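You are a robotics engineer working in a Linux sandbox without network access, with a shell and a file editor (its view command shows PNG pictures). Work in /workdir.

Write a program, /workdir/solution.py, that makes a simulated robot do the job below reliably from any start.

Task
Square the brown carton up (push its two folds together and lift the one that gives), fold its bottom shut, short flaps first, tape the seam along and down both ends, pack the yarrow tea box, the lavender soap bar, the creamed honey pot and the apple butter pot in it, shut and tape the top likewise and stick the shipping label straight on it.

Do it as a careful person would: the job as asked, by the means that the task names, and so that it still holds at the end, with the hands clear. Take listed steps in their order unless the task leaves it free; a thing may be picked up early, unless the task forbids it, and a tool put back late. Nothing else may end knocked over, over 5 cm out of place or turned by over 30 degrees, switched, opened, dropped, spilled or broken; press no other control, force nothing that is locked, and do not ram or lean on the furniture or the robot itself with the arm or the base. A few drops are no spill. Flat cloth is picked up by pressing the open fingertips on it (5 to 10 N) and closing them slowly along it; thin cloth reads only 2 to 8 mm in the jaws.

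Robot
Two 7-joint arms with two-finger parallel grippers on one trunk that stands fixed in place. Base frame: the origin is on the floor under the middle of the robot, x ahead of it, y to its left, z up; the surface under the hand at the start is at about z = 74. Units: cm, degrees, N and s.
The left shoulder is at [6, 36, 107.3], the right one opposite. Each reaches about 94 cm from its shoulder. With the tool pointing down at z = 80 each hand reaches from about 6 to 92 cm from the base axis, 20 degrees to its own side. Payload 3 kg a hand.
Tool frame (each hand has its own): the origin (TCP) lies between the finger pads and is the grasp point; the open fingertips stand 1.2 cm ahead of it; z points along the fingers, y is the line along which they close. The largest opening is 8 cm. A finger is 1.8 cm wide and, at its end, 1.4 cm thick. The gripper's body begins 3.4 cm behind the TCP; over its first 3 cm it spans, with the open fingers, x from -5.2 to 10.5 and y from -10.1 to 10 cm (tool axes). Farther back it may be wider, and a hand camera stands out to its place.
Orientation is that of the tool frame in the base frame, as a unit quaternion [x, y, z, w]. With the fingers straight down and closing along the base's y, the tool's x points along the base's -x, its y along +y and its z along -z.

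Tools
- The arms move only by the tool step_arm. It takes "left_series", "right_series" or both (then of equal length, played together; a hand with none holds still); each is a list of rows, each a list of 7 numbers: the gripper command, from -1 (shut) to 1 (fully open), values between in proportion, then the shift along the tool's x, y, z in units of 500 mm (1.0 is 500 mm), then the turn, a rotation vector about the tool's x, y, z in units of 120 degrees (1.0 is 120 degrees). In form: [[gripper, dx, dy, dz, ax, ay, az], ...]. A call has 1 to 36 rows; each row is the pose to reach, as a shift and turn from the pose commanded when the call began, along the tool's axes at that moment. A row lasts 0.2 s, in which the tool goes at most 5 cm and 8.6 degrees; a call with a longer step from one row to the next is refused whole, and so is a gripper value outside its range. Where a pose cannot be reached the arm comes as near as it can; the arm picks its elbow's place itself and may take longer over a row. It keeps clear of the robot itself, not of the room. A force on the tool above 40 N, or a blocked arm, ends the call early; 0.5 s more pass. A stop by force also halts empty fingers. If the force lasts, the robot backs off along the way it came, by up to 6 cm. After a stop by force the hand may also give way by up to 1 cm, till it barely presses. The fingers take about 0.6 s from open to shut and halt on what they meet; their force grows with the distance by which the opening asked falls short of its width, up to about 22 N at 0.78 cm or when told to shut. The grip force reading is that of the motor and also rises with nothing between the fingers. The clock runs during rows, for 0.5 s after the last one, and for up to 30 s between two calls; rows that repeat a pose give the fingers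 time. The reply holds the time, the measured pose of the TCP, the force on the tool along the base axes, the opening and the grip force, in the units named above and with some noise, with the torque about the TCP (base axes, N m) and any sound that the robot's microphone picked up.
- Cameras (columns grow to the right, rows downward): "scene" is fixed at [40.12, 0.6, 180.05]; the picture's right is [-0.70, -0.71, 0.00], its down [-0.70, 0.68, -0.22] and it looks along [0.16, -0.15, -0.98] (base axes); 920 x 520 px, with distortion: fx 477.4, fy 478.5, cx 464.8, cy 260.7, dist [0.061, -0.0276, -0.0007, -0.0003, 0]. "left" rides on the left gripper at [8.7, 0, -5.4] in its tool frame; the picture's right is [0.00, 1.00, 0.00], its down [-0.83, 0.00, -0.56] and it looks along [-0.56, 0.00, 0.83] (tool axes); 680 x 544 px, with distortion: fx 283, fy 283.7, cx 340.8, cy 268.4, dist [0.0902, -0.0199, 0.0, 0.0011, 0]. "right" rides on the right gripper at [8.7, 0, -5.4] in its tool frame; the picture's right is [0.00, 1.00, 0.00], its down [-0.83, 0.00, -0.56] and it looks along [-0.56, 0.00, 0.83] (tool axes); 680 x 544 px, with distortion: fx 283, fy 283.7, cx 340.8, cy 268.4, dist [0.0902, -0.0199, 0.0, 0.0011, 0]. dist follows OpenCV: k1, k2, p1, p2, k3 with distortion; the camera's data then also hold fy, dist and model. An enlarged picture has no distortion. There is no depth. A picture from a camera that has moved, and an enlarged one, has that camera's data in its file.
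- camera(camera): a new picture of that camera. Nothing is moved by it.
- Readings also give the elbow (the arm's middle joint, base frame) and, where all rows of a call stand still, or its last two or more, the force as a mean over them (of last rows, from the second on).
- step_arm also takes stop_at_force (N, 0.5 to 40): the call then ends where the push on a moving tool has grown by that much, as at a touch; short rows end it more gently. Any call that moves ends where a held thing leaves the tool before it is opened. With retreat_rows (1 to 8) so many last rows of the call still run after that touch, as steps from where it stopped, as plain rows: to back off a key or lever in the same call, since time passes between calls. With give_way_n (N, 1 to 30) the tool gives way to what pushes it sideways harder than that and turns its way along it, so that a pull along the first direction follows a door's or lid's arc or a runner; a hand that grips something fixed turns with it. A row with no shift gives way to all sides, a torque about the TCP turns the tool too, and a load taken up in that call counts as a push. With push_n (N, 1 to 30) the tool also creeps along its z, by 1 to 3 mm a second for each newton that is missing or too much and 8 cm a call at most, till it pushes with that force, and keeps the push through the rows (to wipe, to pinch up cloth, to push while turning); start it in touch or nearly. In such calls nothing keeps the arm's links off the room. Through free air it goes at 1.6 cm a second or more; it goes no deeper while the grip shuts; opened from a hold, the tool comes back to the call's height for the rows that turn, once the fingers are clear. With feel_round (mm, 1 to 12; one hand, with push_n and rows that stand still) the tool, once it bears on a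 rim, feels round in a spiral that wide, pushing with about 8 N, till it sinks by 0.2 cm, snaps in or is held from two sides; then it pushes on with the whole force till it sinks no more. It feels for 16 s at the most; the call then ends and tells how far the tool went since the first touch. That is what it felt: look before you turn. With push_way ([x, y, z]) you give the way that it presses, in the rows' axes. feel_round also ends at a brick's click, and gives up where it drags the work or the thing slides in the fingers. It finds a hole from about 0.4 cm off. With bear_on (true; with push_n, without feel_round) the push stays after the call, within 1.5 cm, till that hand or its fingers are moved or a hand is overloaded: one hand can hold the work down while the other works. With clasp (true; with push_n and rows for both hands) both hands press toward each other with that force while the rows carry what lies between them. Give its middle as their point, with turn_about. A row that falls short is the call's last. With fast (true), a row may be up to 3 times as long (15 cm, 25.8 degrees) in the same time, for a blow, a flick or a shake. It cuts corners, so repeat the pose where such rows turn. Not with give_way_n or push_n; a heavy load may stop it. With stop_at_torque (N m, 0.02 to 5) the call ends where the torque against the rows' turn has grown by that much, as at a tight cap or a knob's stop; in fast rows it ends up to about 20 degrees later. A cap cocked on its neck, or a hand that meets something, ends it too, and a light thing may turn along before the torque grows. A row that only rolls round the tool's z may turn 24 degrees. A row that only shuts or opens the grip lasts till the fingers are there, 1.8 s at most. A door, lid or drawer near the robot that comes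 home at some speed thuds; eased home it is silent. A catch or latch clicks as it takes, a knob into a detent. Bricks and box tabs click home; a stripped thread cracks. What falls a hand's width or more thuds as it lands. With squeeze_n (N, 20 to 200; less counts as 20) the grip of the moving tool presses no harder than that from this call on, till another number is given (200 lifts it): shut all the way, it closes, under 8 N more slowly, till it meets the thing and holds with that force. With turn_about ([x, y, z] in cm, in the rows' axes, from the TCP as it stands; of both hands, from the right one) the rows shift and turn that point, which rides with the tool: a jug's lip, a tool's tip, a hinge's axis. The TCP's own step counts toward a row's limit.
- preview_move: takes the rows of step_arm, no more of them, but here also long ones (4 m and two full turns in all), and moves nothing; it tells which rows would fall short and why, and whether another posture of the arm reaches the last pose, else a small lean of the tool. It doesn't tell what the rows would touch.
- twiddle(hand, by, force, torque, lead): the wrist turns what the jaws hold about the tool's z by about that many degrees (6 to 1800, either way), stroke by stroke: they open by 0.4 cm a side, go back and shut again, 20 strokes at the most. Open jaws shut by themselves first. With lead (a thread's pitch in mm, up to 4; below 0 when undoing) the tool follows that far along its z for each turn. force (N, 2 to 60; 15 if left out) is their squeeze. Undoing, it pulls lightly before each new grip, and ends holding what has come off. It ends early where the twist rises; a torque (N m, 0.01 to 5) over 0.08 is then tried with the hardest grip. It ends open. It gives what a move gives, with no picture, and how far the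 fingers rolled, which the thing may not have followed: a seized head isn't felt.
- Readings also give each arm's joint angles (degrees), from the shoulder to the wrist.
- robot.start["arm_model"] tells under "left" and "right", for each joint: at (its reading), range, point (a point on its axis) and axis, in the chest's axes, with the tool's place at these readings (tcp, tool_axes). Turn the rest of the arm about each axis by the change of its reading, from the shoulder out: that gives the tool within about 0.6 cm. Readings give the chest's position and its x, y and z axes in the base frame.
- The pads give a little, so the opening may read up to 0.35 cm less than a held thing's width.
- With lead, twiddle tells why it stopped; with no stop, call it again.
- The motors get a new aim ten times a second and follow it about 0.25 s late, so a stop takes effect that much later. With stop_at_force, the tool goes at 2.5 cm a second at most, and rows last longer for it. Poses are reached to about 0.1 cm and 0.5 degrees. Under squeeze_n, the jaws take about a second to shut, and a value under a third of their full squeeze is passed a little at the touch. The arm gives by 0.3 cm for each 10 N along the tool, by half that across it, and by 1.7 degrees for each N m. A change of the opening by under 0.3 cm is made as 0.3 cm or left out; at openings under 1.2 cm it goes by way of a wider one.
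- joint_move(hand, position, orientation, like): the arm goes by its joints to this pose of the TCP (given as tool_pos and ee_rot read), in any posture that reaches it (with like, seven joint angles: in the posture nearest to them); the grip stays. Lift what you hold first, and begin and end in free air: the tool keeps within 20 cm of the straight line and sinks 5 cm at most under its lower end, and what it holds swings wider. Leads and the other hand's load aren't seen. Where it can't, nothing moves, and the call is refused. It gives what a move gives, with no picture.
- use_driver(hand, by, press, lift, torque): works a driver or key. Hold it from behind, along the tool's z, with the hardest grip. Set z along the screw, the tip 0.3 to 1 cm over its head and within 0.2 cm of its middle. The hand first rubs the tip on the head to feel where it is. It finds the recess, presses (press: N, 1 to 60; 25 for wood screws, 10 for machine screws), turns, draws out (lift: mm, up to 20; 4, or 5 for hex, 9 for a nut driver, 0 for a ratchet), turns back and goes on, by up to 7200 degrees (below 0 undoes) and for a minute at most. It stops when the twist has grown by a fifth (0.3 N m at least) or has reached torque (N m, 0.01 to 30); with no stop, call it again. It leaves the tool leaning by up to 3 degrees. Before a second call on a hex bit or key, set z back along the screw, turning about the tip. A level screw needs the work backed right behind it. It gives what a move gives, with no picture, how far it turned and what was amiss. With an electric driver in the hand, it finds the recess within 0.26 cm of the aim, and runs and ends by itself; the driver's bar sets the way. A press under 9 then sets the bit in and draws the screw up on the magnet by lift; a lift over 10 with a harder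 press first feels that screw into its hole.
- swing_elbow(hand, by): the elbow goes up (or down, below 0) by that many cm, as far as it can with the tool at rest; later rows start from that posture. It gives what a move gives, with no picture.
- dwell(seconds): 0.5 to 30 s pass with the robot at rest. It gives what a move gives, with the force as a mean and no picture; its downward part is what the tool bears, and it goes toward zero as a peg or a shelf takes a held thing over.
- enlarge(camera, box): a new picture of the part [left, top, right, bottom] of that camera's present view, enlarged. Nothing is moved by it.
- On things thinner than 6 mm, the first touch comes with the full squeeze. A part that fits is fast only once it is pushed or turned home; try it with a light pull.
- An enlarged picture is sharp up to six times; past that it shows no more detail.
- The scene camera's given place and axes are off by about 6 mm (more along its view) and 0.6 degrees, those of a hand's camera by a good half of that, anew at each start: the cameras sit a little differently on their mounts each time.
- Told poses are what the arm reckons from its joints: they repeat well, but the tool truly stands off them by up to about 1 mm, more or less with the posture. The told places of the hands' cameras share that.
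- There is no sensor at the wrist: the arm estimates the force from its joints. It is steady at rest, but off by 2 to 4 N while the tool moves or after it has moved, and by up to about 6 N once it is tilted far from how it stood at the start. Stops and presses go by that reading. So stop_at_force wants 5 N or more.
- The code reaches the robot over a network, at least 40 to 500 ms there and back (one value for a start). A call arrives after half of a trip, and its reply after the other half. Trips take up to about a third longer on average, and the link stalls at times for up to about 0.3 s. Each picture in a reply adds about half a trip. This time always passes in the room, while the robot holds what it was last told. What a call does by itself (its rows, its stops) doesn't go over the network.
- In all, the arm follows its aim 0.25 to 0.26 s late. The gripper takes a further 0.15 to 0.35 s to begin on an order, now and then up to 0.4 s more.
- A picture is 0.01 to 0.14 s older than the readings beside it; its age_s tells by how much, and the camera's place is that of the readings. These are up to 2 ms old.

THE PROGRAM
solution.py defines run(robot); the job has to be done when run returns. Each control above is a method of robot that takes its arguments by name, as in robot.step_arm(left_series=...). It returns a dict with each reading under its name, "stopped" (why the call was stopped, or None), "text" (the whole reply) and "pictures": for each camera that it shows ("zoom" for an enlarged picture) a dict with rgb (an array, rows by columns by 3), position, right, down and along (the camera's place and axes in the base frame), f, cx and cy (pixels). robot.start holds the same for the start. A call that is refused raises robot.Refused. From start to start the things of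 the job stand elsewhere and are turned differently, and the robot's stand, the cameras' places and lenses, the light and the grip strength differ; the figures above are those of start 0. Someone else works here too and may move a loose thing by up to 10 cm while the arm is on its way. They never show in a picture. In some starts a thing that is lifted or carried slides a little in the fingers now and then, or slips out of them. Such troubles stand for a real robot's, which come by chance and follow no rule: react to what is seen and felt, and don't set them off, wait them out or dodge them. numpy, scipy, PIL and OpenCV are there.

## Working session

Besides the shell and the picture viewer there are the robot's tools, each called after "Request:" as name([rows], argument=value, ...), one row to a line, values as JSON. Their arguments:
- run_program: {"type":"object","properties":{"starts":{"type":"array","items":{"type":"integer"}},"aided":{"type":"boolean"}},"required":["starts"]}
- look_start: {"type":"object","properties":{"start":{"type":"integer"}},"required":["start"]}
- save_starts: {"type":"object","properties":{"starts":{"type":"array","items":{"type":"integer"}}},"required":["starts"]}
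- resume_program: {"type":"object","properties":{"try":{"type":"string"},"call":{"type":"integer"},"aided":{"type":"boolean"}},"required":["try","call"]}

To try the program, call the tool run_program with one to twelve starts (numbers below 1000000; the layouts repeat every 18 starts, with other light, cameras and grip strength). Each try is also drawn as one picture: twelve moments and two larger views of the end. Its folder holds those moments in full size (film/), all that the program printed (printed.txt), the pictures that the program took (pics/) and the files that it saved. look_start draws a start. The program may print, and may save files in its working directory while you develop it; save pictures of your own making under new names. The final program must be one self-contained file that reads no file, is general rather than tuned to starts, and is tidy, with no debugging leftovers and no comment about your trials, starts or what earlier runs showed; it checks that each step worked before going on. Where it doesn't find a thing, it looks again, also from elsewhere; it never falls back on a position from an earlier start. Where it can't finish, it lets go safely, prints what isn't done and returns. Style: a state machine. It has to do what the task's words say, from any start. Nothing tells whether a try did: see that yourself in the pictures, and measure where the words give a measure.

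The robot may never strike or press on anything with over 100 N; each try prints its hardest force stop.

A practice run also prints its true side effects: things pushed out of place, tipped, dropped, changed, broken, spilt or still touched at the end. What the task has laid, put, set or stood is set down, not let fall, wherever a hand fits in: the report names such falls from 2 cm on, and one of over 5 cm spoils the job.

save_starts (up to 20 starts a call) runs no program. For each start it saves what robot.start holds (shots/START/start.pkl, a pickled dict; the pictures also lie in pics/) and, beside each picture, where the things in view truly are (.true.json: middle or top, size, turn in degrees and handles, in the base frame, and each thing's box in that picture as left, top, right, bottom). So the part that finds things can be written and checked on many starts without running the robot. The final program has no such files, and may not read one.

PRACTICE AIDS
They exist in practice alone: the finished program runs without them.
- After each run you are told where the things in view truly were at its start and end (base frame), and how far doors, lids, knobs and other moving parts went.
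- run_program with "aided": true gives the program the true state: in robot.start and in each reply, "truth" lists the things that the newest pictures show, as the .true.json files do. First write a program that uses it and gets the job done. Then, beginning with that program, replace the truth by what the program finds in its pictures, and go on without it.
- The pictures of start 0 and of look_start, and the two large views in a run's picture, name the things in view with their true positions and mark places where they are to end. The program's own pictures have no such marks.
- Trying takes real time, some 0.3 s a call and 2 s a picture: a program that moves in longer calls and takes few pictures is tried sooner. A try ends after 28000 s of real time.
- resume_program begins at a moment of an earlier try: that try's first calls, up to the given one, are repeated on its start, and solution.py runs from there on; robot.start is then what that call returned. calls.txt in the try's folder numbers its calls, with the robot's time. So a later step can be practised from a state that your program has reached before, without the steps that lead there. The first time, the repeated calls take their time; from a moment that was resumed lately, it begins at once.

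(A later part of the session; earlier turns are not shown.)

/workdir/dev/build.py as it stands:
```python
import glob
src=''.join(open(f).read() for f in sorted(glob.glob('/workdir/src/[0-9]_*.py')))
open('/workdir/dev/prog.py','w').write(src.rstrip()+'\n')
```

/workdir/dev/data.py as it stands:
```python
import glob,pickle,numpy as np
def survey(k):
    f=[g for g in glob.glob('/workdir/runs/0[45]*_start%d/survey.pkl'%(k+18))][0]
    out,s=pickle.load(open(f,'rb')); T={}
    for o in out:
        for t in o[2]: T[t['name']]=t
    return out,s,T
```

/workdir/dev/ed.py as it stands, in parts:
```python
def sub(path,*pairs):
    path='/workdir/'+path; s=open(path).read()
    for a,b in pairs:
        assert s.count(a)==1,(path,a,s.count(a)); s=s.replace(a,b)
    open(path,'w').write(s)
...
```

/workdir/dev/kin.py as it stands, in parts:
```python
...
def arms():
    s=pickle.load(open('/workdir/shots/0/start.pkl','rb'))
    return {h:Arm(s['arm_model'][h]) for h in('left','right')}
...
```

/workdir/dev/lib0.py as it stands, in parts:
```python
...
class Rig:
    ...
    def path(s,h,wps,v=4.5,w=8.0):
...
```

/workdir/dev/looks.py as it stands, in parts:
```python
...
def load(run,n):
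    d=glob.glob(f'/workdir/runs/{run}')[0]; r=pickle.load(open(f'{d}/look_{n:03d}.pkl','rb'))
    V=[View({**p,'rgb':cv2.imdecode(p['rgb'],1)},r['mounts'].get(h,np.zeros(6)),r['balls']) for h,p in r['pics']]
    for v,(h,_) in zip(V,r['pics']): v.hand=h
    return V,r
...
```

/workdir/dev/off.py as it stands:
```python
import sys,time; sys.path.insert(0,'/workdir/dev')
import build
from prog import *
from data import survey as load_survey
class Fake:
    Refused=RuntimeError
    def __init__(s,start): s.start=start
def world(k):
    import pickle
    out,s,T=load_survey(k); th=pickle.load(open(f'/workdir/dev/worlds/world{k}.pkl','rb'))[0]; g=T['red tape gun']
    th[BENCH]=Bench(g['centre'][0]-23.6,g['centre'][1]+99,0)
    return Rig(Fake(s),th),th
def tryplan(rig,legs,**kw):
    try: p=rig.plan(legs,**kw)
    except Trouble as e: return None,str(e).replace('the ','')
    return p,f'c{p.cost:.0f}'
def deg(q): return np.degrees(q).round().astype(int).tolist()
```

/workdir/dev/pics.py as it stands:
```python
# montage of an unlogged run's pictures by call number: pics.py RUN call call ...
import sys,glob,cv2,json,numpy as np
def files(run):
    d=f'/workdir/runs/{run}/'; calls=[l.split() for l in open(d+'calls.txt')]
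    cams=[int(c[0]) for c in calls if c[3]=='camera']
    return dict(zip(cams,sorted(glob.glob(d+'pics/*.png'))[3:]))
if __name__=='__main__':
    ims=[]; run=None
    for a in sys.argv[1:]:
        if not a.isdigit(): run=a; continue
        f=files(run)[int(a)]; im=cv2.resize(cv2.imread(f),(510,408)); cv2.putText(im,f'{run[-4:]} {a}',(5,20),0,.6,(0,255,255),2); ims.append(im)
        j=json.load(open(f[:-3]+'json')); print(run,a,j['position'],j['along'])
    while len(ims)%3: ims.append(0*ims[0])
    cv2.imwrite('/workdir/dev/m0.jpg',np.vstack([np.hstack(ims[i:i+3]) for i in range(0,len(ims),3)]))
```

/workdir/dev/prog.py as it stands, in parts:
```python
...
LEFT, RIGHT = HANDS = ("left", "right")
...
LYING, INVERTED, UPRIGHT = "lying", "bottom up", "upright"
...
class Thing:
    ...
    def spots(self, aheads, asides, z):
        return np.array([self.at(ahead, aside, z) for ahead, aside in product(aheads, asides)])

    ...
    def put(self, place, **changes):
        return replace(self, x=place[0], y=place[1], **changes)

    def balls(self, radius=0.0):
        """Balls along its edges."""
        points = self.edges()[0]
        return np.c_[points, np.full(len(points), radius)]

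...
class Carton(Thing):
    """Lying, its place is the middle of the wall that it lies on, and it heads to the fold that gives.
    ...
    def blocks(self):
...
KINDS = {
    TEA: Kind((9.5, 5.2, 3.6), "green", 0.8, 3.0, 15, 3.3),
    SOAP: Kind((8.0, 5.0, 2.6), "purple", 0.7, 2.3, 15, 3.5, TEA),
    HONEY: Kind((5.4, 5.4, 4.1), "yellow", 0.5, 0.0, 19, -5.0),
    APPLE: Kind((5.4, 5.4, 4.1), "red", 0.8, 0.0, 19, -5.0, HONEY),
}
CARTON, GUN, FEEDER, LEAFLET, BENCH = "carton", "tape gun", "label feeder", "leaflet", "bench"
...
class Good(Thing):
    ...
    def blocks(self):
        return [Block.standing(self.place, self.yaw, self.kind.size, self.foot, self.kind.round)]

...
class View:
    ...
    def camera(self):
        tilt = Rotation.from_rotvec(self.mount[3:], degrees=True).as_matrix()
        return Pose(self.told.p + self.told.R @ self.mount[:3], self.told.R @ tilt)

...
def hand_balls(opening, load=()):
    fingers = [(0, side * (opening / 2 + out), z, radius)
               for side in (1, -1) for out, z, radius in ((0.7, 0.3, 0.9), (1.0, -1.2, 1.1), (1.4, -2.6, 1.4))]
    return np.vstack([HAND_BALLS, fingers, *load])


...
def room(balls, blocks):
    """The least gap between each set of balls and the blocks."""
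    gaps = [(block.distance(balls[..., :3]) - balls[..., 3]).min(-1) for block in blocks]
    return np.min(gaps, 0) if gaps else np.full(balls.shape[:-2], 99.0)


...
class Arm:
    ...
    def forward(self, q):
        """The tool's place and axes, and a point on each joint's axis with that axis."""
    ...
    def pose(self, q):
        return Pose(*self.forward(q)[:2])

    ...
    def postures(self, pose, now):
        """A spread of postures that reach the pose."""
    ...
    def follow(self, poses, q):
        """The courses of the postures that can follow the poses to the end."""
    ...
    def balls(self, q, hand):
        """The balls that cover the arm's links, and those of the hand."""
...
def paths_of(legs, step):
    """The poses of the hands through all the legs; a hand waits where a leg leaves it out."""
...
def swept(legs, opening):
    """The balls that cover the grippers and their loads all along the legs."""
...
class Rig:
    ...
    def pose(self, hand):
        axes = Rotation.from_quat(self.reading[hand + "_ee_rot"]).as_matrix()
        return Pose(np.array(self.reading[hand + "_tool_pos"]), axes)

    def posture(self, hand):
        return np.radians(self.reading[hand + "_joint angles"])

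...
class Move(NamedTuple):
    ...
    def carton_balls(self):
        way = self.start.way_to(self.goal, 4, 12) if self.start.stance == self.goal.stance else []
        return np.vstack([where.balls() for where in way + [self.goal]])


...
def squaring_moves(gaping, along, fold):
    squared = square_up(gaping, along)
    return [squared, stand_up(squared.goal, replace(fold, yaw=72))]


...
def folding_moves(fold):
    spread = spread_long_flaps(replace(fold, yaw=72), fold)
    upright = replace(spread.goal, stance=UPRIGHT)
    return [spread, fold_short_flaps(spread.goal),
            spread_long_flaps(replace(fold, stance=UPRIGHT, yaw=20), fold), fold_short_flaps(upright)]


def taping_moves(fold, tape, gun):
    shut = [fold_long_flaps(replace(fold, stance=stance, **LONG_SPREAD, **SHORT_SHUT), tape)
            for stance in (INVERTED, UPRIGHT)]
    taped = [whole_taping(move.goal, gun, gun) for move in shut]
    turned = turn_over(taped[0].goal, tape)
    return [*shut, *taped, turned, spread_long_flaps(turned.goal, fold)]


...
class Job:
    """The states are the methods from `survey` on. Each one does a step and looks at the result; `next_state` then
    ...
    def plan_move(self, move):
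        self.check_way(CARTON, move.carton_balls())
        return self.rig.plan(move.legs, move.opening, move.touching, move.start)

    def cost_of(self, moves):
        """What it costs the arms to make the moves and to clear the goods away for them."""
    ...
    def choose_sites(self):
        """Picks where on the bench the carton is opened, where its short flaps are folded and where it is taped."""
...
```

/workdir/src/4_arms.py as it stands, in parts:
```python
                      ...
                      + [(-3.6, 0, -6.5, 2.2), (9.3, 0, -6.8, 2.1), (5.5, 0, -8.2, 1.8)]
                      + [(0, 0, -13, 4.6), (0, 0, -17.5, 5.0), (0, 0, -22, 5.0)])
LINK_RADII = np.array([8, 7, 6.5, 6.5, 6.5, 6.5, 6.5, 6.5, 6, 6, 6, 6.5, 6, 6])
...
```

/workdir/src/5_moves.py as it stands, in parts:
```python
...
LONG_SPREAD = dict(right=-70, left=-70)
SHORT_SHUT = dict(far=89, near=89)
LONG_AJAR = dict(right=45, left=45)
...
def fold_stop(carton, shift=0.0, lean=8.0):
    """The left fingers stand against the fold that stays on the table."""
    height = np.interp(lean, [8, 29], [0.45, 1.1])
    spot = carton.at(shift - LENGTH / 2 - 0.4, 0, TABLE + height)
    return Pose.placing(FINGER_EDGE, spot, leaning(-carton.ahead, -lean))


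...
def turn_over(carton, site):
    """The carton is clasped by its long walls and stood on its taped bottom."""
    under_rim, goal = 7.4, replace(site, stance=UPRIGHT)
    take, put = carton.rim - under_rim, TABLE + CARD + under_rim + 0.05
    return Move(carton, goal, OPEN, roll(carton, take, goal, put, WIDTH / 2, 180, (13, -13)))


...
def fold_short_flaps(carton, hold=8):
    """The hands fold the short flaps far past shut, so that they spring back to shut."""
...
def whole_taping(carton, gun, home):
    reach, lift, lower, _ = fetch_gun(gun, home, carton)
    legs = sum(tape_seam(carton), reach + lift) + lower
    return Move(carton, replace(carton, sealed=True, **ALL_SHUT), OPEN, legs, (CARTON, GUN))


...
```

```bash
cd /workdir; cat > /tmp/t.py <<'EOF'
import sys; sys.path.insert(0,'/workdir/dev')
from off import *
rig,th=world(3); j=Job(rig.robot); j.things.update(th); j.gun_home=j.gun; j.choose_sites(); print(th[FEEDER],j.flat_site,j.fold_site,j.tape_site,sep='\n')
for n in KINDS: j.things.pop(n)
c=Carton(58,-18.4,-90,corner=13.3); B=th[FEEDER].blocks()
def rep(name,m):
    s=[f'{room(swept([leg],m.opening),B[:1]):.1f}/{room(swept([leg],m.opening),B[1:]):.1f}' for leg in m.legs]
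    try:
        p=j.plan_move(m); arm=j.rig.arms[LEFT]; co=arm.follow(paths_of(m.legs,3)[LEFT],p.postures[LEFT][None])[0]
        links,_=arm.balls(co,hand_balls(6)); print(name,f'all {room(swept(m.legs,m.opening),B):.1f}',*s,f'cost {p.cost:.1f} links {room(links,B).min():.1f} carton {room(m.carton_balls(),B):.1f}')
    except Trouble as e: print(name,*s,e)
for along in (9,6,3):
    sq,st=squaring_moves(c,along,j.fold_site); rep(f'square{along}',sq); rep('  stand',st); print('   ',j.cost_of([sq,st]) if 0 else '')
for m in folding_moves(j.fold_site)+taping_moves(j.fold_site,j.tape_site,j.gun): rep('other',m)
EOF
OMP_NUM_THREADS=1 python3 /tmp/t.py; python3 dev/pics.py 071_start1011 74 75 79 80 84 85
```

```text
Feeder(x=np.float64(69.87360350148133), y=np.float64(5.047923229336245), yaw=np.float64(26.096740844902524), z=81.5)
Carton(x=np.float64(57.8), y=-19, yaw=-90, stance='lying', corner=2.0, right=0.0, far=0.0, left=0.0, near=0.0, sealed=False)
Carton(x=np.float64(52.8), y=-25, yaw=60, stance='bottom up', corner=90, right=0.0, far=0.0, left=0.0, near=0.0, sealed=False)
Carton(x=np.float64(52.8), y=np.float64(-25.0), yaw=20, stance='bottom up', corner=90, right=0.0, far=0.0, left=0.0, near=0.0, sealed=False)
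square9 all 0.4 1.4/2.3 0.4/1.9 0.8/2.1 6.1/6.3 4.3/5.0 13.5/14.5 13.5/14.5 13.5/14.5 cost 2.3 links 6.2 carton 4.9
  stand all 1.1 3.3/4.5 3.9/4.7 8.7/11.0 5.8/7.3 5.5/6.2 2.7/2.8 1.2/1.3 1.2/1.3 14.3/14.8 cost 5.1 links 5.6 carton 14.8
    
square6 all 0.4 1.4/2.3 0.4/1.9 0.8/2.1 3.2/3.9 2.4/3.0 13.5/14.5 13.5/14.5 13.5/14.5 cost 2.3 links 6.5 carton 4.9
  stand all 1.1 2.9/3.7 3.4/4.5 7.5/9.7 5.8/7.3 5.5/6.2 2.7/2.8 1.2/1.3 1.2/1.3 14.3/14.8 cost 5.0 links 5.6 carton 14.8
    
square3 all 0.3 1.4/2.3 0.4/1.9 0.4/2.1 0.4/2.1 1.0/2.0 13.5/14.5 13.5/14.5 13.5/14.5 cost 2.3 links 7.4 carton 4.9
  stand all 1.1 2.8/3.2 2.9/3.8 6.3/8.5 5.4/7.3 5.5/6.2 2.7/2.8 1.2/1.3 1.2/1.3 14.3/14.8 cost 5.0 links 5.6 carton 14.8
    
other all 26.4 30.3/30.5 28.2/28.0 28.5/28.0 27.0/26.4 27.7/27.0 39.8/39.6 cost 3.8 links 33.8 carton 14.8
other all 15.1 23.3/23.5 19.3/19.7 15.1/15.8 15.1/15.8 32.4/32.8 cost 3.1 links 25.2 carton 15.4
other all 18.0 22.8/23.7 18.0/19.6 18.0/19.6 23.8/23.1 24.3/23.5 33.9/33.5 cost 3.7 links 26.1 carton 12.8
other all 8.4 15.0/15.4 11.0/11.5 8.4/9.4 8.4/9.4 24.3/24.9 cost 3.1 links 18.5 carton 15.6
other all 23.0 33.0/32.6 30.6/30.1 29.9/29.3 25.1/26.4 23.0/23.6 23.7/24.4 36.9/37.7 cost 13.5 links 25.0 carton 12.9
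other all 18.1 28.4/27.8 26.7/26.1 25.4/25.0 19.2/20.5 18.1/18.8 18.5/19.3 30.1/31.0 cost 13.3 links 17.9 carton 10.9
other all 17.5 57.5/57.4 57.4/57.2 57.5/57.4 51.2/51.1 26.6/26.2 23.7/23.3 23.7/23.3 18.1/17.5 18.8/18.4 20.0/19.7 26.1/26.7 26.1/26.7 24.1/25.8 19.8/20.7 18.3/18.8 18.3/18.8 18.3/18.8 18.3/18.8 18.3/18.8 18.3/18.8 18.3/18.8 18.3/18.8 28.3/29.2 51.2/51.1 57.4/57.2 cost 14.2 links 24.1 carton 12.6
other all 12.2 57.5/57.4 57.4/57.2 57.5/57.4 51.2/51.1 21.0/20.5 19.0/18.4 19.0/18.4 14.4/13.4 14.8/14.0 16.4/15.7 21.9/22.2 21.9/22.2 18.0/19.7 13.4/14.2 12.2/12.6 12.2/12.6 12.2/12.6 12.2/12.6 12.2/12.6 12.2/12.6 12.2/12.6 12.2/12.6 20.9/22.0 51.2/51.1 57.4/57.2 cost 13.2 links 17.0 carton 12.6
other all 11.0 11.9/14.1 12.2/14.5 17.3/19.0 17.3/19.0 14.4/16.5 11.6/13.9 11.3/13.6 11.0/13.4 21.4/22.9 cost 9.3 links 13.9 carton 12.9
other all 18.0 22.8/23.7 18.0/19.6 18.0/19.6 23.8/23.1 24.3/23.5 33.9/33.5 cost 3.7 links 26.1 carton 12.8
071_start1011 74 [58.1, 8.44, 99.7] [0.0015, -0.6697, -0.7427]
071_start1011 75 [49.38, -32.09, 113.63] [0.5657, 0.2388, -0.7893]
071_start1011 79 [58.11, 3.11, 102.12] [-0.0001, -0.9823, -0.1875]
071_start1011 80 [58.31, -51.92, 102.13] [0.0009, 0.983, -0.1836]
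071_start1011 84 [55.54, -0.61, 105.74] [0.278, -0.9605, -0.0004]
071_start1011 85 [40.82, -46.23, 105.67] [0.7891, 0.6142, 0.0013]
```

View /workdir/dev/m0.jpg

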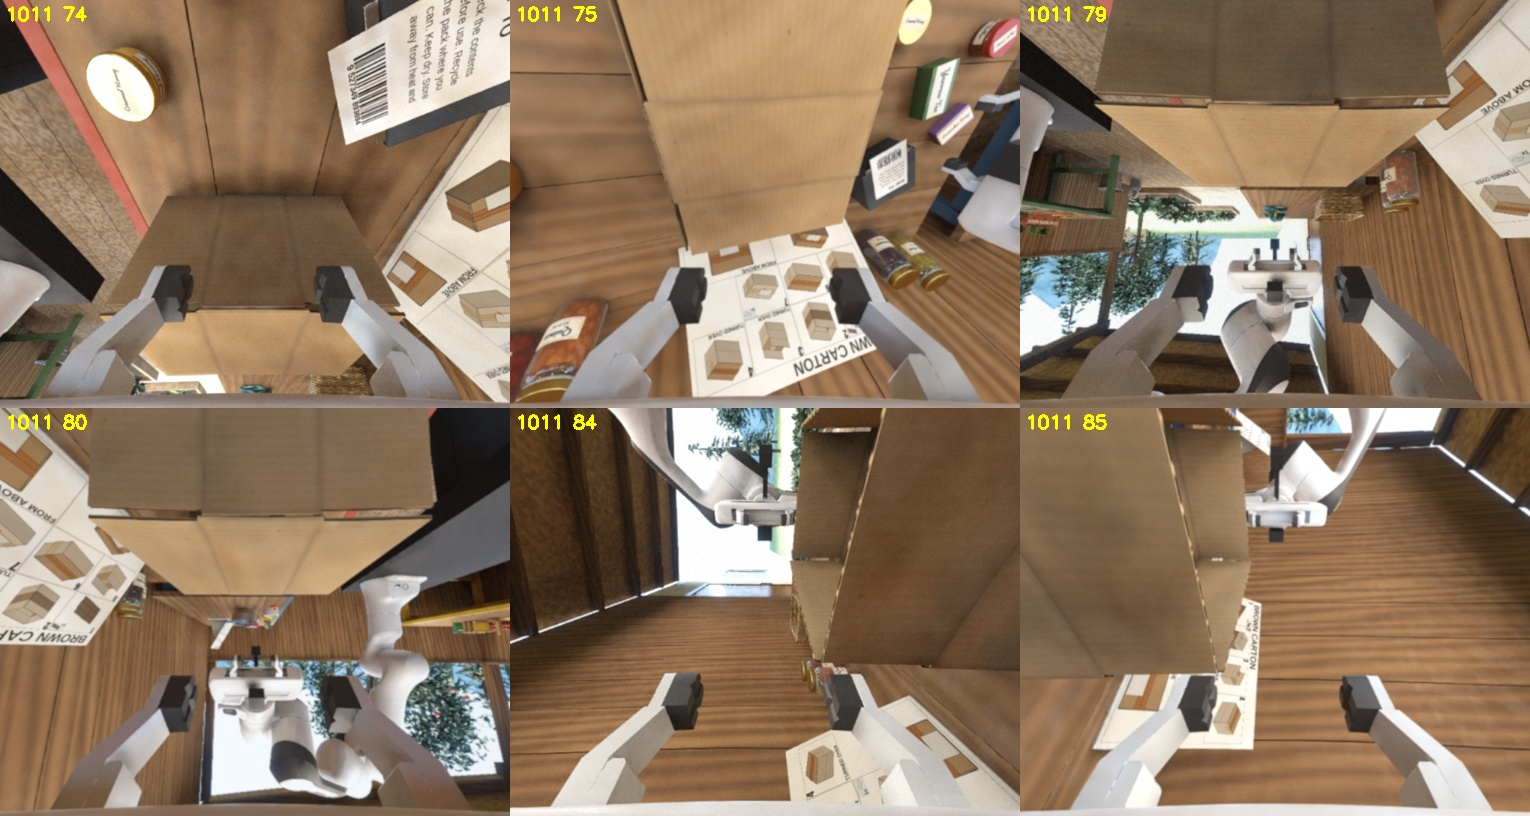

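```bash
cd /workdir; cat > solution.py <<'EOF'
import sys,pickle; sys.path.insert(0,'/workdir/dev')
import cv2,numpy as np
def run(robot):
    r=robot.start
    pickle.dump({k:v for k,v in r.items() if k!='pictures'},open('r.pkl','wb'))
    for k in r:
        if k.startswith('left'): print(k,r[k])
    p=robot.camera(camera='scene'); cv2.imwrite('scene.png',p['pictures']['scene']['rgb'][...,::-1])
    for t in p['truth']:
        if 'label' in t['name']: print(t)
    z=robot.enlarge(camera='scene',box=[380,20,680,240]); cv2.imwrite('zoom.png',z['pictures']['zoom']['rgb'][...,::-1])
EOF
```

```text
(no output)
```

Request:
resume_program(try="071_start1011", call=82, aided=true)

```text
start 1011: the program ran to its end; ended at 236 s after 2 calls; force stops 1, the hardest at 40 N; side effects: order carton right is still touched; order carton left is still touched; order label is still touched; picture: runs/072_start1011/film.png
truly, at the start (base frame, cm): brown carton middle [56.2, -19.3, 74.2], turned -70.0 degrees; yarrow tea box middle [56.1, -0.1, 75.8], turned 16.0 degrees; brown carton inside top [52.0, -20.9, 82.8], turned -70.0 degrees; lavender soap bar middle [63.9, 24.2, 75.3], turned 140.0 degrees; creamed honey pot middle [46.1, 2.4, 76.0], turned 88.0 degrees; apple butter pot middle [48.6, 22.9, 76.0], turned -52.0 degrees; shipping label middle [70.0, 5.0, 81.5], turned -64.0 degrees; brown carton front bottom flap middle [47.4, -22.6, 74.2], turned to 0.0 degrees (shut 90.0, open 0.0); brown carton left bottom flap middle [46.5, -19.2, 74.9], turned to 0.0 degrees (shut 90.0, open 0.0); brown carton back bottom flap middle [53.3, -38.5, 75.2], turned to 0.0 degrees (shut 90.0, open 0.0); brown carton left wall middle [54.9, -16.0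, 74.9], turned to 2.0 degrees (shut 90.0, open 0.0); brown carton back wall middle [62.1, -35.3, 75.2], turned to 178.0 degrees (shut 90.0, open 0.0); brown carton left top flap middle [63.4, -12.9, 74.9], turned to 0.0 degrees (shut 90.0, open 0.0); brown carton front top flap middle [65.0, -16.1, 74.2], turned to 0.0 degrees (shut 90.0, open 0.0); label feeder middle [72.3, 6.1, 77.7], turned -64.0 degrees; brown carton back top flap middle [70.9, -32.0, 75.2], turned to 0.0 degrees (shut 90.0, open 0.0)
truly, at the end (base frame, cm): brown carton middle [45.0, -22.4, 88.8], turned -108.0 degrees; yarrow tea box middle [56.2, 14.1, 75.8], turned 16.0 degrees; brown carton inside top [53.2, -25.0, 93.3], turned -108.0 degrees; lavender soap bar middle [63.9, 24.2, 75.3], turned 140.0 degrees; creamed honey pot middle [46.1, 2.4, 76.0], turned 88.0 degrees; apple butter pot middle [48.6, 22.9, 76.0], turned -52.0 degrees; shipping label middle [70.0, 5.0, 81.5], turned -64.0 degrees; brown carton left wall middle [57.0, -13.5, 88.8], turned to 90.0 degrees (shut 90.0, open 0.0); brown carton right wall middle [49.5, -36.6, 88.9], turned to 90.0 degrees (shut 90.0, open 0.0); brown carton right top flap middle [49.4, -36.7, 79.9], turned to -0.0 degrees (shut 90.0, open 0.0); brown carton left bottom flap middle [57.0, -13.4, 97.7], turned to 0.0 degrees (shut 90.0, open 0.0); brown carton left top flap middle [57.0, -13.5, 79.8], turned to 0.0 degrees (shut 90.0, open 0.0); brown carton right bottom flap middle [49.5, -36.6, 97.8], turned to 0.0 degrees (shut 90.0, open 0.0); brown carton back wall middle [61.5, -27.7, 88.8], turned to 90.0 degrees (shut 90.0, open 0.0); brown carton back top flap middle [61.5, -27.8, 79.4], turned to 0.0 degrees (shut 90.0, open 0.0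); brown carton back bottom flap middle [61.5, -27.7, 98.2], turned to 0.0 degrees (shut 90.0, open 0.0)
truly, parts that move: brown carton front bottom flap turns from 90 (shut) to 0 (open) degrees: 0 at the start, 0 to 0.3 on the way, 0.3 at the end; brown carton left bottom flap turns from 90 (shut) to 0 (open) degrees: 0 at the start, 0 to 0 on the way, 0 at the end; brown carton back bottom flap turns from 90 (shut) to 0 (open) degrees: 0 at the start, 0 to 0 on the way, 0 at the end; brown carton left wall turns from 90 (shut) to 0 (open) degrees: 2 at the start, 2 to 135 on the way, 90 at the end; brown carton back wall turns from 90 (shut) to 0 (open) degrees: 178 at the start, 45 to 178 on the way, 90 at the end; brown carton left top flap turns from 90 (shut) to 0 (open) degrees: 0 at the start, 0 to 0 on the way, 0 at the end; brown carton front top flap turns from 90 (shut) to 0 (open) degrees: 0 at the start, 0 to 0.1 on the way, 0.1 at the end; brown carton back top flap turns from 90 (shut) to 0 (open) degrees: 0 at the start, 0 to 0 on the way, 0 at the end
left_tool_pos [60.77, -13.2, 88.8]
left_ee_rot [-0.11, -0.697, 0.7, 0.11]
left_ft_force [4.0, 11.1, -0.8]
left_moment [-0.5, 0.02, -0.07]
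left_width 5.91
left_finger_force 0.0
left_joint angles [10.2, 57.5, 22.4, 83.8, 81.4, 72.8, -48.8]
left_elbow [35.69, 27.41, 117.79]
left joints allow a turn about the tool's z of [160.0, -160.0]
{'name': 'shipping label', 'centre': [70.0, 5.0, 81.5], 'size': [7.6, 11.4, 0.0], 'yaw': -64.0, 'tilt': 0, 'foot_top_z': [81.4, 81.6]}
```

```bash
cd /workdir; python3 - <<'EOF'
import cv2,numpy as np
a=cv2.imread('runs/072_start1011/scene.png'); b=cv2.imread('runs/072_start1011/zoom.png'); b=cv2.resize(b,(int(b.shape[1]*520/b.shape[0]),520))
cv2.imwrite('dev/m0.jpg',np.hstack([a[:,200:800],b]))
EOF
cat > /tmp/t.py <<'EOF'
import sys,pickle; sys.path.insert(0,'/workdir/dev')
from off import *
np.set_printoptions(precision=1,suppress=True,linewidth=200)
rig,th=world(3); r=pickle.load(open('/workdir/runs/072_start1011/r.pkl','rb')); rig.reading=r
p=rig.pose(LEFT); print(p.R); links,g=rig.balls(LEFT); B=th[FEEDER].blocks()
for b in np.vstack([links,g]):
    d=[room(b[None],[x]) for x in B]
    if min(d)<7: print(b,(b[:3]-p.p)@p.R,np.array(d))
L=th[FEEDER]; print('label corners in tool',(L.spots((-5.7,5.7),(-3.8,3.8),81.5)-p.p)@p.R)
P,R,pts,ax=rig.arms[LEFT].forward(rig.posture(LEFT)); print('wrist in tool',(pts[5]-p.p)@p.R,'axis6',ax[5]@p.R)
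EOF
python3 /tmp/t.py
```

```text
[[-1.  -0.  -0.3]
 [ 0.3 -0.  -1. ]
 [-0.  -1.   0. ]]
[58.1  9.5 92.1  6. ] [  9.5  -3.4 -20.7] [6.3 6.4]
[62.5 -8.1 84.7  1.9] [-0.1  4.1 -5.4] [7.  8.2]
[62.5 -8.1 82.6  1.9] [-0.1  6.2 -5.4] [6.4 7.7]
[62.5 -8.1 80.5  1.9] [-0.1  8.2 -5.4] [6.4 7.6]
[63.3 -5.5 88.8  3. ] [-0.  -0.1 -8.1] [6.2 7.4]
[63.3 -5.6 85.3  3. ] [-0.   3.4 -8.1] [3.8 5.3]
[63.3 -5.6 81.8  3. ] [-0.   6.9 -8.1] [2.7 4.3]
[64.8 -0.8 88.8  4.6] [ -0.   -0.1 -13.1] [2.8 3.7]
[66.2  3.5 88.8  5. ] [ -0.   -0.1 -17.6] [2.3 2.4]
[67.6  7.8 88.8  5. ] [ -0.   -0.1 -22.1] [2.3 2.4]
label corners in tool [[ -1.6   7.2 -13.5]
 [  3.7   7.2 -19. ]
 [ -9.8   7.2 -21.4]
 [ -4.5   7.2 -26.9]]
wrist in tool [  5.8  -6.7 -20.7] axis6 [0.8 0.7 0. ]
```

View /workdir/dev/m0.jpg

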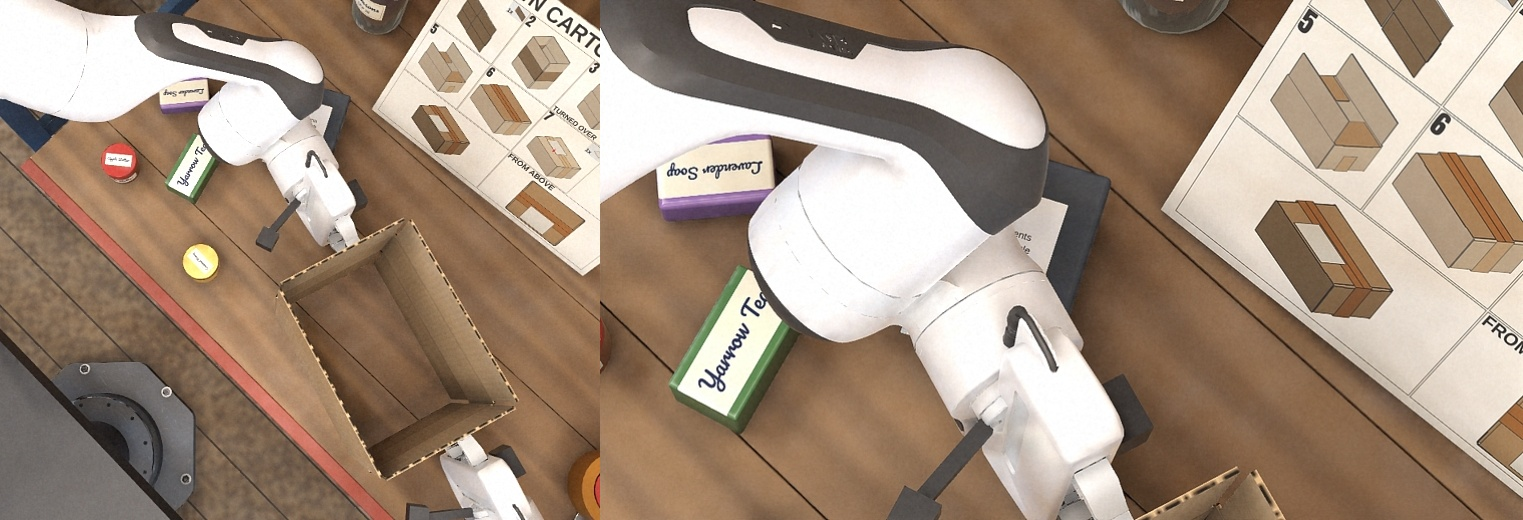

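```bash
cd /workdir; cp versions/v1.py solution.py
cat > /tmp/t.py <<'EOF'
import sys,pickle,glob,re; sys.path.insert(0,'/workdir/dev')
from prog import *
from collections import defaultdict
D=defaultdict(list)
for d in sorted(glob.glob('/workdir/runs/06[45]_*')):
    for l in open(d+'/log.txt'):
        m=re.match(r'(square|stand|spread|fold_short|fold_long|tape|turn|pack|stick) call (\d+)',l)
        if not m: continue
        try: st=pickle.load(open(f'{d}/state_{m[2]}.pkl','rb'))
        except Exception as e: continue
        c=st['things'][CARTON]; n=m[1]
        site=st['flat_site'] if n in('square','stand') else st['fold_site'] if n in('fold_short','fold_long','pack') or (n=='spread' and c.stance==INVERTED) else st['tape_site']
        v=c.place-site.place; D[n,c.stance].append((v@site.ahead,v@site.aside,c.yaw-site.yaw))
for k,v in D.items():
    v=np.array(v); print(f'{k[0]:10} {k[1]:10} n{len(v):3}',*[f'{nm} {v[:,i].min():+.1f} {np.median(v[:,i]):+.1f} {v[:,i].max():+.1f} |' for i,nm in enumerate(('ahead','aside','yaw'))])
EOF
python3 /tmp/t.py
```

```text
square     lying      n 15 ahead -1.7 -0.5 -0.2 | aside -2.0 +0.1 +2.1 | yaw -1.2 -0.2 +5.0 |
stand      lying      n 15 ahead +2.5 +3.8 +6.7 | aside -1.7 +0.2 +2.5 | yaw -1.3 -0.2 +5.2 |
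spread     bottom up  n 20 ahead -0.2 +0.0 +0.4 | aside -0.2 +0.1 +0.2 | yaw +8.2 +11.8 +13.3 |
fold_short bottom up  n 15 ahead -1.1 -0.0 +0.2 | aside -0.6 -0.1 +0.2 | yaw -0.3 +1.3 +7.9 |
fold_long  bottom up  n 15 ahead -1.0 -0.1 +0.2 | aside -0.6 -0.1 +0.3 | yaw -0.5 +1.2 +8.7 |
tape       bottom up  n 20 ahead -3.4 +0.6 +3.8 | aside -0.1 +0.1 +1.5 | yaw -0.4 +0.0 +0.9 |
turn       bottom up  n 14 ahead -3.3 +0.2 +3.9 | aside -0.1 +0.1 +1.4 | yaw +0.1 +0.6 +1.3 |
spread     upright    n 28 ahead -0.6 -0.1 +0.5 | aside -0.2 +0.1 +3.8 | yaw -0.9 +15.6 +32.0 |
pack       upright    n 61 ahead -0.6 +0.2 +0.9 | aside -1.0 -0.2 +1.0 | yaw -9.2 -8.0 +0.7 |
fold_short upright    n 11 ahead -0.6 +0.1 +0.8 | aside -0.9 -0.1 +0.8 | yaw -8.7 -7.8 +0.7 |
fold_long  upright    n 11 ahead -0.6 +0.1 +1.0 | aside -0.8 +0.0 +1.0 | yaw -10.3 -8.0 -0.2 |
tape       upright    n 16 ahead -0.0 +0.2 +0.4 | aside -0.0 +0.1 +0.5 | yaw +0.5 +1.0 +1.7 |
stick      upright    n 10 ahead -0.1 +0.3 +0.5 | aside -0.1 +0.1 +0.4 | yaw +0.1 +1.3 +1.6 |
```

```bash
cd /workdir; cat > /tmp/t.py <<'EOF'
import sys,pickle,glob,re; sys.path.insert(0,'/workdir/dev')
from prog import *
for d in sorted(glob.glob('/workdir/runs/06[45]_*')):
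    row=[]; last=None
    for l in open(d+'/log.txt'):
        m=re.match(r'(spread|fold_short|fold_long|tape|turn|pack|stick) call (\d+)',l)
        if not m: continue
        try: st=pickle.load(open(f'{d}/state_{m[2]}.pkl','rb'))
        except Exception as e: continue
        c=st['things'][CARTON]; s=f'{m[1].replace("fold_","")[:4]} {c.x:.0f},{c.y:.0f},{c.yaw:.0f}'
        if m[1]!=last: row.append(s)
        last=m[1]
    if row: print(d[-11:],*[f'[{c.x:.0f},{c.y:.0f},{c.yaw:.0f}]' for c in (st['fold_site'],st['tape_site'])],'|'.join(row))
EOF
python3 /tmp/t.py; python3 - <<'EOF'
import sys; sys.path.insert(0,'/workdir/dev')
from pics import *
for run in ('071_start1012',):
    calls=[l.split() for l in open(f'/workdir/runs/{run}/calls.txt')]
    print(' '.join(f"{c[0]}:{float(c[1]):.0f}{c[3][0]}" for c in calls if 240<float(c[1])<420))
EOF
```

```text
064_start74 [57,-21,60] [57,-21,20] spre 57,-21,73|shor 57,-21,61|long 57,-21,61|tape 57,-21,20|turn 57,-21,20|spre 57,-21,19
064_start76 [53,-17,60] [55,-20,20] spre 53,-17,72|shor 53,-17,61|long 53,-17,61|tape 56,-20,20|turn 57,-19,20|spre 56,-20,20|pack 53,-17,60|shor 53,-17,60|long 53,-17,58|tape 56,-20,22|stic 56,-20,22
064_start77 [62,-17,60] [62,-17,20] spre 62,-17,71|shor 62,-18,61|long 62,-18,61|tape 59,-18,21|turn 59,-18,21|spre 62,-17,20
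064_start78 [59,-17,60] [62,-20,20] spre 59,-17,71|shor 59,-17,68|long 59,-17,68|tape 64,-19,20|turn 64,-19,21|spre 62,-20,20|pack 60,-17,52|shor 60,-17,53|long 60,-17,52|tape 62,-20,21|stic 62,-20,22
064_start81 [54,-21,60] [56,-24,20] spre 54,-21,72|shor 53,-21,68|long 53,-21,68|tape 59,-23,20
064_start84 [53,-21,60] [55,-24,20] spre 53,-21,73|shor 53,-21,68|long 53,-21,68|tape 57,-23,20|turn 57,-23,21|spre 55,-24,19|pack 53,-21,52
064_start86 [54,-21,60] [56,-24,20] spre 54,-21,73|shor 54,-21,61|long 54,-21,61|tape 56,-24,20|turn 56,-24,21|spre 56,-24,20|pack 55,-21,52|spre 55,-21,52|pack 55,-21,53|shor 55,-21,52|long 55,-20,50|tape 57,-24,21|stic 57,-24,20
065_start73 [57,-21,60] [59,-24,20] spre 57,-21,72|shor 57,-21,60|long 57,-21,60|tape 61,-24,20|turn 61,-24,21|spre 59,-24,20|pack 58,-21,52|shor 58,-21,52|long 58,-21,51|tape 59,-24,21|stic 60,-24,21
065_start74 [57,-21,60] [57,-21,20] spre 57,-21,73|shor 57,-21,60|long 57,-21,59|tape 57,-21,20|turn 57,-21,21|spre 57,-21,20|pack 56,-21,51|shor 56,-21,53|long 56,-21,53|tape 57,-21,22|stic 57,-21,22
065_start77 [62,-17,60] [62,-17,20] spre 62,-17,71|shor 62,-18,60|long 62,-18,60|tape 61,-16,20|turn 61,-16,20|spre 61,-17,20|pack 62,-17,51|shor 62,-17,51|long 62,-17,53|tape 62,-17,21|stic 62,-17,20
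065_start82 [56,-21,60] [59,-24,20] spre 56,-21,72|shor 56,-21,68|long 56,-21,67|tape 59,-24,20|turn 60,-24,21|spre 59,-24,20|pack 55,-21,61|shor 56,-21,61|long 55,-21,60|tape 59,-24,21|stic 59,-24,21
065_start83 [54,-21,60] [56,-24,20] spre 54,-21,72|shor 54,-21,68|long 54,-21,69|tape 55,-25,20|turn 55,-24,21|spre 57,-24,20|pack 55,-21,52|shor 55,-21,52|long 55,-21,51|tape 57,-24,21|stic 57,-24,21
065_start84 [53,-21,60] [55,-24,20] spre 53,-21,73|shor 53,-21,67|long 53,-21,68|tape 59,-23,20|turn 59,-23,20|spre 55,-24,20|pack 53,-21,52|shor 53,-21,52|long 53,-21,51|tape 55,-24,21
065_start85 [57,-21,60] [57,-21,20] spre 57,-21,72|shor 57,-21,68|long 57,-21,68|tape 56,-21,20|turn 56,-21,20|spre 57,-21,20|pack 57,-21,51|shor 57,-21,51|long 57,-21,50|tape 57,-21,21|stic 57,-21,21
065_start87 [62,-13,60] [62,-13,20] spre 62,-13,72|shor 62,-14,60|long 62,-14,60|tape 60,-14,20|turn 60,-14,21|spre 62,-13,20|pack 62,-13,52|shor 62,-13,53|long 62,-13,52|tape 62,-13,21|stic 62,-13,21
67:243d 68:246s 69:246c 70:246c 71:251j 72:253j 73:256j 74:256c 75:256c 76:259j 77:261j 78:261c 79:262c 80:272j 81:274j 82:274c 83:274c 84:278j 85:278c 86:278c 87:286j 88:288j 89:288c 90:288c 91:291j 92:293j 93:294c 94:294c 95:296j 96:298j 97:298c 98:298c 99:310j 100:312j 101:312c 102:312c 103:315j 104:316j 105:316c 106:316c 107:323s 108:325j 109:327j 110:330j 111:330c 112:330c 113:333s 114:336s 115:338s 116:342s 117:344s 118:348s 119:349c 120:349c 121:357s 122:362s 123:363s 124:364s 125:372s 126:373s 127:375s 128:383s 129:391s 130:392s 131:393s 132:394s 133:395s 134:398s 135:400s 136:404s 137:412s 138:415s 139:417s 140:419s 141:420c 142:420c
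```

```bash
cd /workdir/dev; cp -r ../src /tmp/src_v1; python3 - <<'EOF'
from ed import *
sub('../src/4_arms.py',("+ [(0, 0, -13, 4.6), (0, 0, -17.5, 5.0), (0, 0, -22, 5.0)])","+ [(0, 0, -13, 4.6), (-4.5, 4.5, -14.2, 3.4), (0, 0, -17.5, 5.0), (0, 0, -22, 5.0)])"))
sub('../src/5_moves.py',("height = np.interp(lean, [8, 29], [0.45, 1.1])","height = np.interp(lean, [8, 29], [0.28, 1.1])"))
EOF
cat > rs.py <<'EOF'
import sys; sys.path.insert(0,'/workdir/dev')
from off import *
for k in map(int,sys.argv[1:]):
    rig,th=world(k); j=Job(rig.robot); j.things.update(th); j.gun_home=j.gun; t0=time.time()
    try: j.choose_sites()
    except Trouble as e: print(k,e); continue
    dt=time.time()-t0; F,T=j.fold_site,j.tape_site
    for n in KINDS: j.things.pop(n)
    def c(m):
        try: return f'{j.plan_move(m).cost:.0f}'
        except Trouble as e: return '!'+str(e).split()[1][:4]
    def at(s,a,b,y=0,**k): return s.put(s.at(a,b,0),yaw=s.yaw+y,**k)
    inv=[c(fold_short_flaps(at(F,a,b,y,**LONG_SPREAD))) for a,b,y in ((0,0,0),(1,-1.5,0),(-1,-1.5,0),(-1,1,8))]
    up=[c(fold_short_flaps(at(F,a,b,y,stance=UPRIGHT,**LONG_SPREAD))) for a,b,y in ((0,0,-8),(1,-1,-9),(-1,-1,-9),(-1,1,0))]
    tp=[c(whole_taping(at(T,a,b,**LONG_AJAR,**SHORT_SHUT),j.gun,j.gun)) for a,b in ((0,0),(-3.7,0),(3.7,0),(3.7,1.5))]
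    tu=[c(turn_over(at(T,a,0,sealed=True),T)) for a in (0,-3.7,3.7)]
    t2=[c(whole_taping(at(T,a,0,y,stance=UPRIGHT,**LONG_AJAR,**SHORT_SHUT),j.gun,j.gun)) for a,y in ((0,0),(.5,2),(-.5,2))]
    print(k,f'{dt:.0f}s e{th[BENCH].x:.0f}',*[f'({s.x:.0f},{s.y:.0f},{s.yaw})' for s in (j.flat_site,F,T)],'inv',*inv,'| up',*up,'| tape',*tp,'| turn',*tu,'| top',*t2,flush=True)
EOF
cd ..; time dev/par.sh dev/rs.py "0 1 2 3 4 5 6 7 8" "9 10 11 12 13 14 15 16 17"
```

```text
0 45s e37 (58,-22,-90) (53,-21,60) (55,-24,20) inv 3 3 3 4 | up 4 3 4 4 | tape 10 12 10 10 | turn 7 7 7 | top 12 11 10
1 38s e37 (54,-16,-90) (53,-21,60) (55,-24,20) inv 3 3 3 4 | up 4 3 4 4 | tape 10 13 10 10 | turn 7 7 7 | top 12 11 11
2 43s e37 (50,-19,-90) (53,-17,60) (58,-23,20) inv 3 3 3 3 | up 5 4 4 3 | tape 10 12 10 10 | turn 6 6 6 | top 11 10 10
3 56s e37 (58,-19,-90) (53,-25,60) (53,-25,20) inv 3 3 4 4 | up 4 3 4 3 | tape 14 18 11 11 | turn 9 9 9 | top 13 12 12
4 29s e37 (50,-10,-90) (53,-17,60) (53,-17,20) inv 3 3 3 3 | up 5 4 4 3 | tape 18 !righ 15 16 | turn 6 6 6 | top 20 17 18
5 21s e52 (71,-16,-90) (62,-17,60) (62,-17,20) inv 8 !left !left 3 | up 9 !left !left 3 | tape 10 11 !righ !righ | turn 6 6 6 | top 10 10 10
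6 26s e47 (60,-19,-90) (59,-17,60) (61,-20,20) inv 3 4 4 3 | up 3 4 4 3 | tape 9 10 17 14 | turn 6 6 6 | top 10 10 10
7 31s e42 (63,-13,-90) (54,-13,60) (59,-19,20) inv 3 3 3 3 | up 4 3 4 3 | tape 10 12 10 11 | turn 6 6 6 | top 11 10 11
8 41s e37 (58,-25,-90) (49,-29,60) (49,-29,20) inv 4 3 4 4 | up 8 6 7 6 | tape 15 18 16 12 | turn 15 15 16 | top 13 12 12
9 36s e42 (63,-22,-90) (54,-17,60) (59,-23,20) inv 3 3 3 3 | up 4 3 4 3 | tape 10 10 12 11 | turn 6 6 6 | top 10 10 10
10 35s e37 (54,-10,-90) (53,-17,60) (58,-23,20) inv 3 3 3 3 | up 5 4 4 3 | tape 11 13 11 10 | turn 6 6 6 | top 10 9 9
11 29s e42 (59,-10,-90) (54,-17,60) (59,-23,20) inv 3 3 3 3 | up 4 3 4 3 | tape 11 11 12 10 | turn 6 6 6 | top 9 9 9
12 42s e37 (58,-22,-90) (53,-21,60) (55,-24,20) inv 3 3 3 4 | up 4 3 4 4 | tape 12 12 10 10 | turn 7 7 7 | top 11 10 10
13 38s e37 (58,-16,-90) (53,-17,60) (58,-23,20) inv 3 3 3 3 | up 5 4 4 3 | tape 10 12 10 9 | turn 6 6 6 | top 11 10 10
14 37s e42 (63,-22,-90) (54,-21,60) (56,-24,20) inv 3 3 3 4 | up 3 3 3 3 | tape 11 11 10 10 | turn 6 6 6 | top 10 10 10
15 23s e52 (67,-19,-90) (62,-13,60) (62,-13,20) inv 3 6 6 3 | up 4 7 6 3 | tape 11 13 !righ !righ | turn 6 6 6 | top 10 9 10
16 29s e42 (55,-16,-90) (54,-13,60) (59,-19,20) inv 3 3 3 3 | up 4 3 4 3 | tape 10 12 10 11 | turn 6 6 6 | top 11 10 11
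17 43s e32 (49,-22,-90) (56,-17,60) (61,-23,20) inv 3 3 3 3 | up 3 3 3 3 | tape 14 12 !leaf 13 | turn 6 6 6 | top 9 9 9Traceback (most recent call last):
  File "<stdin>", line 2, in <module>
  File "/workdir/dev/ed.py", line 2, in sub
    path='/workdir/'+path; s=open(path).read()
                             ~~~~^^^^^^
FileNotFoundError: [Errno 2] No such file or directory: '/workdir/../src/4_arms.py'

real	6m7.625s
user	11m43.399s
sys	0m10.496s
```

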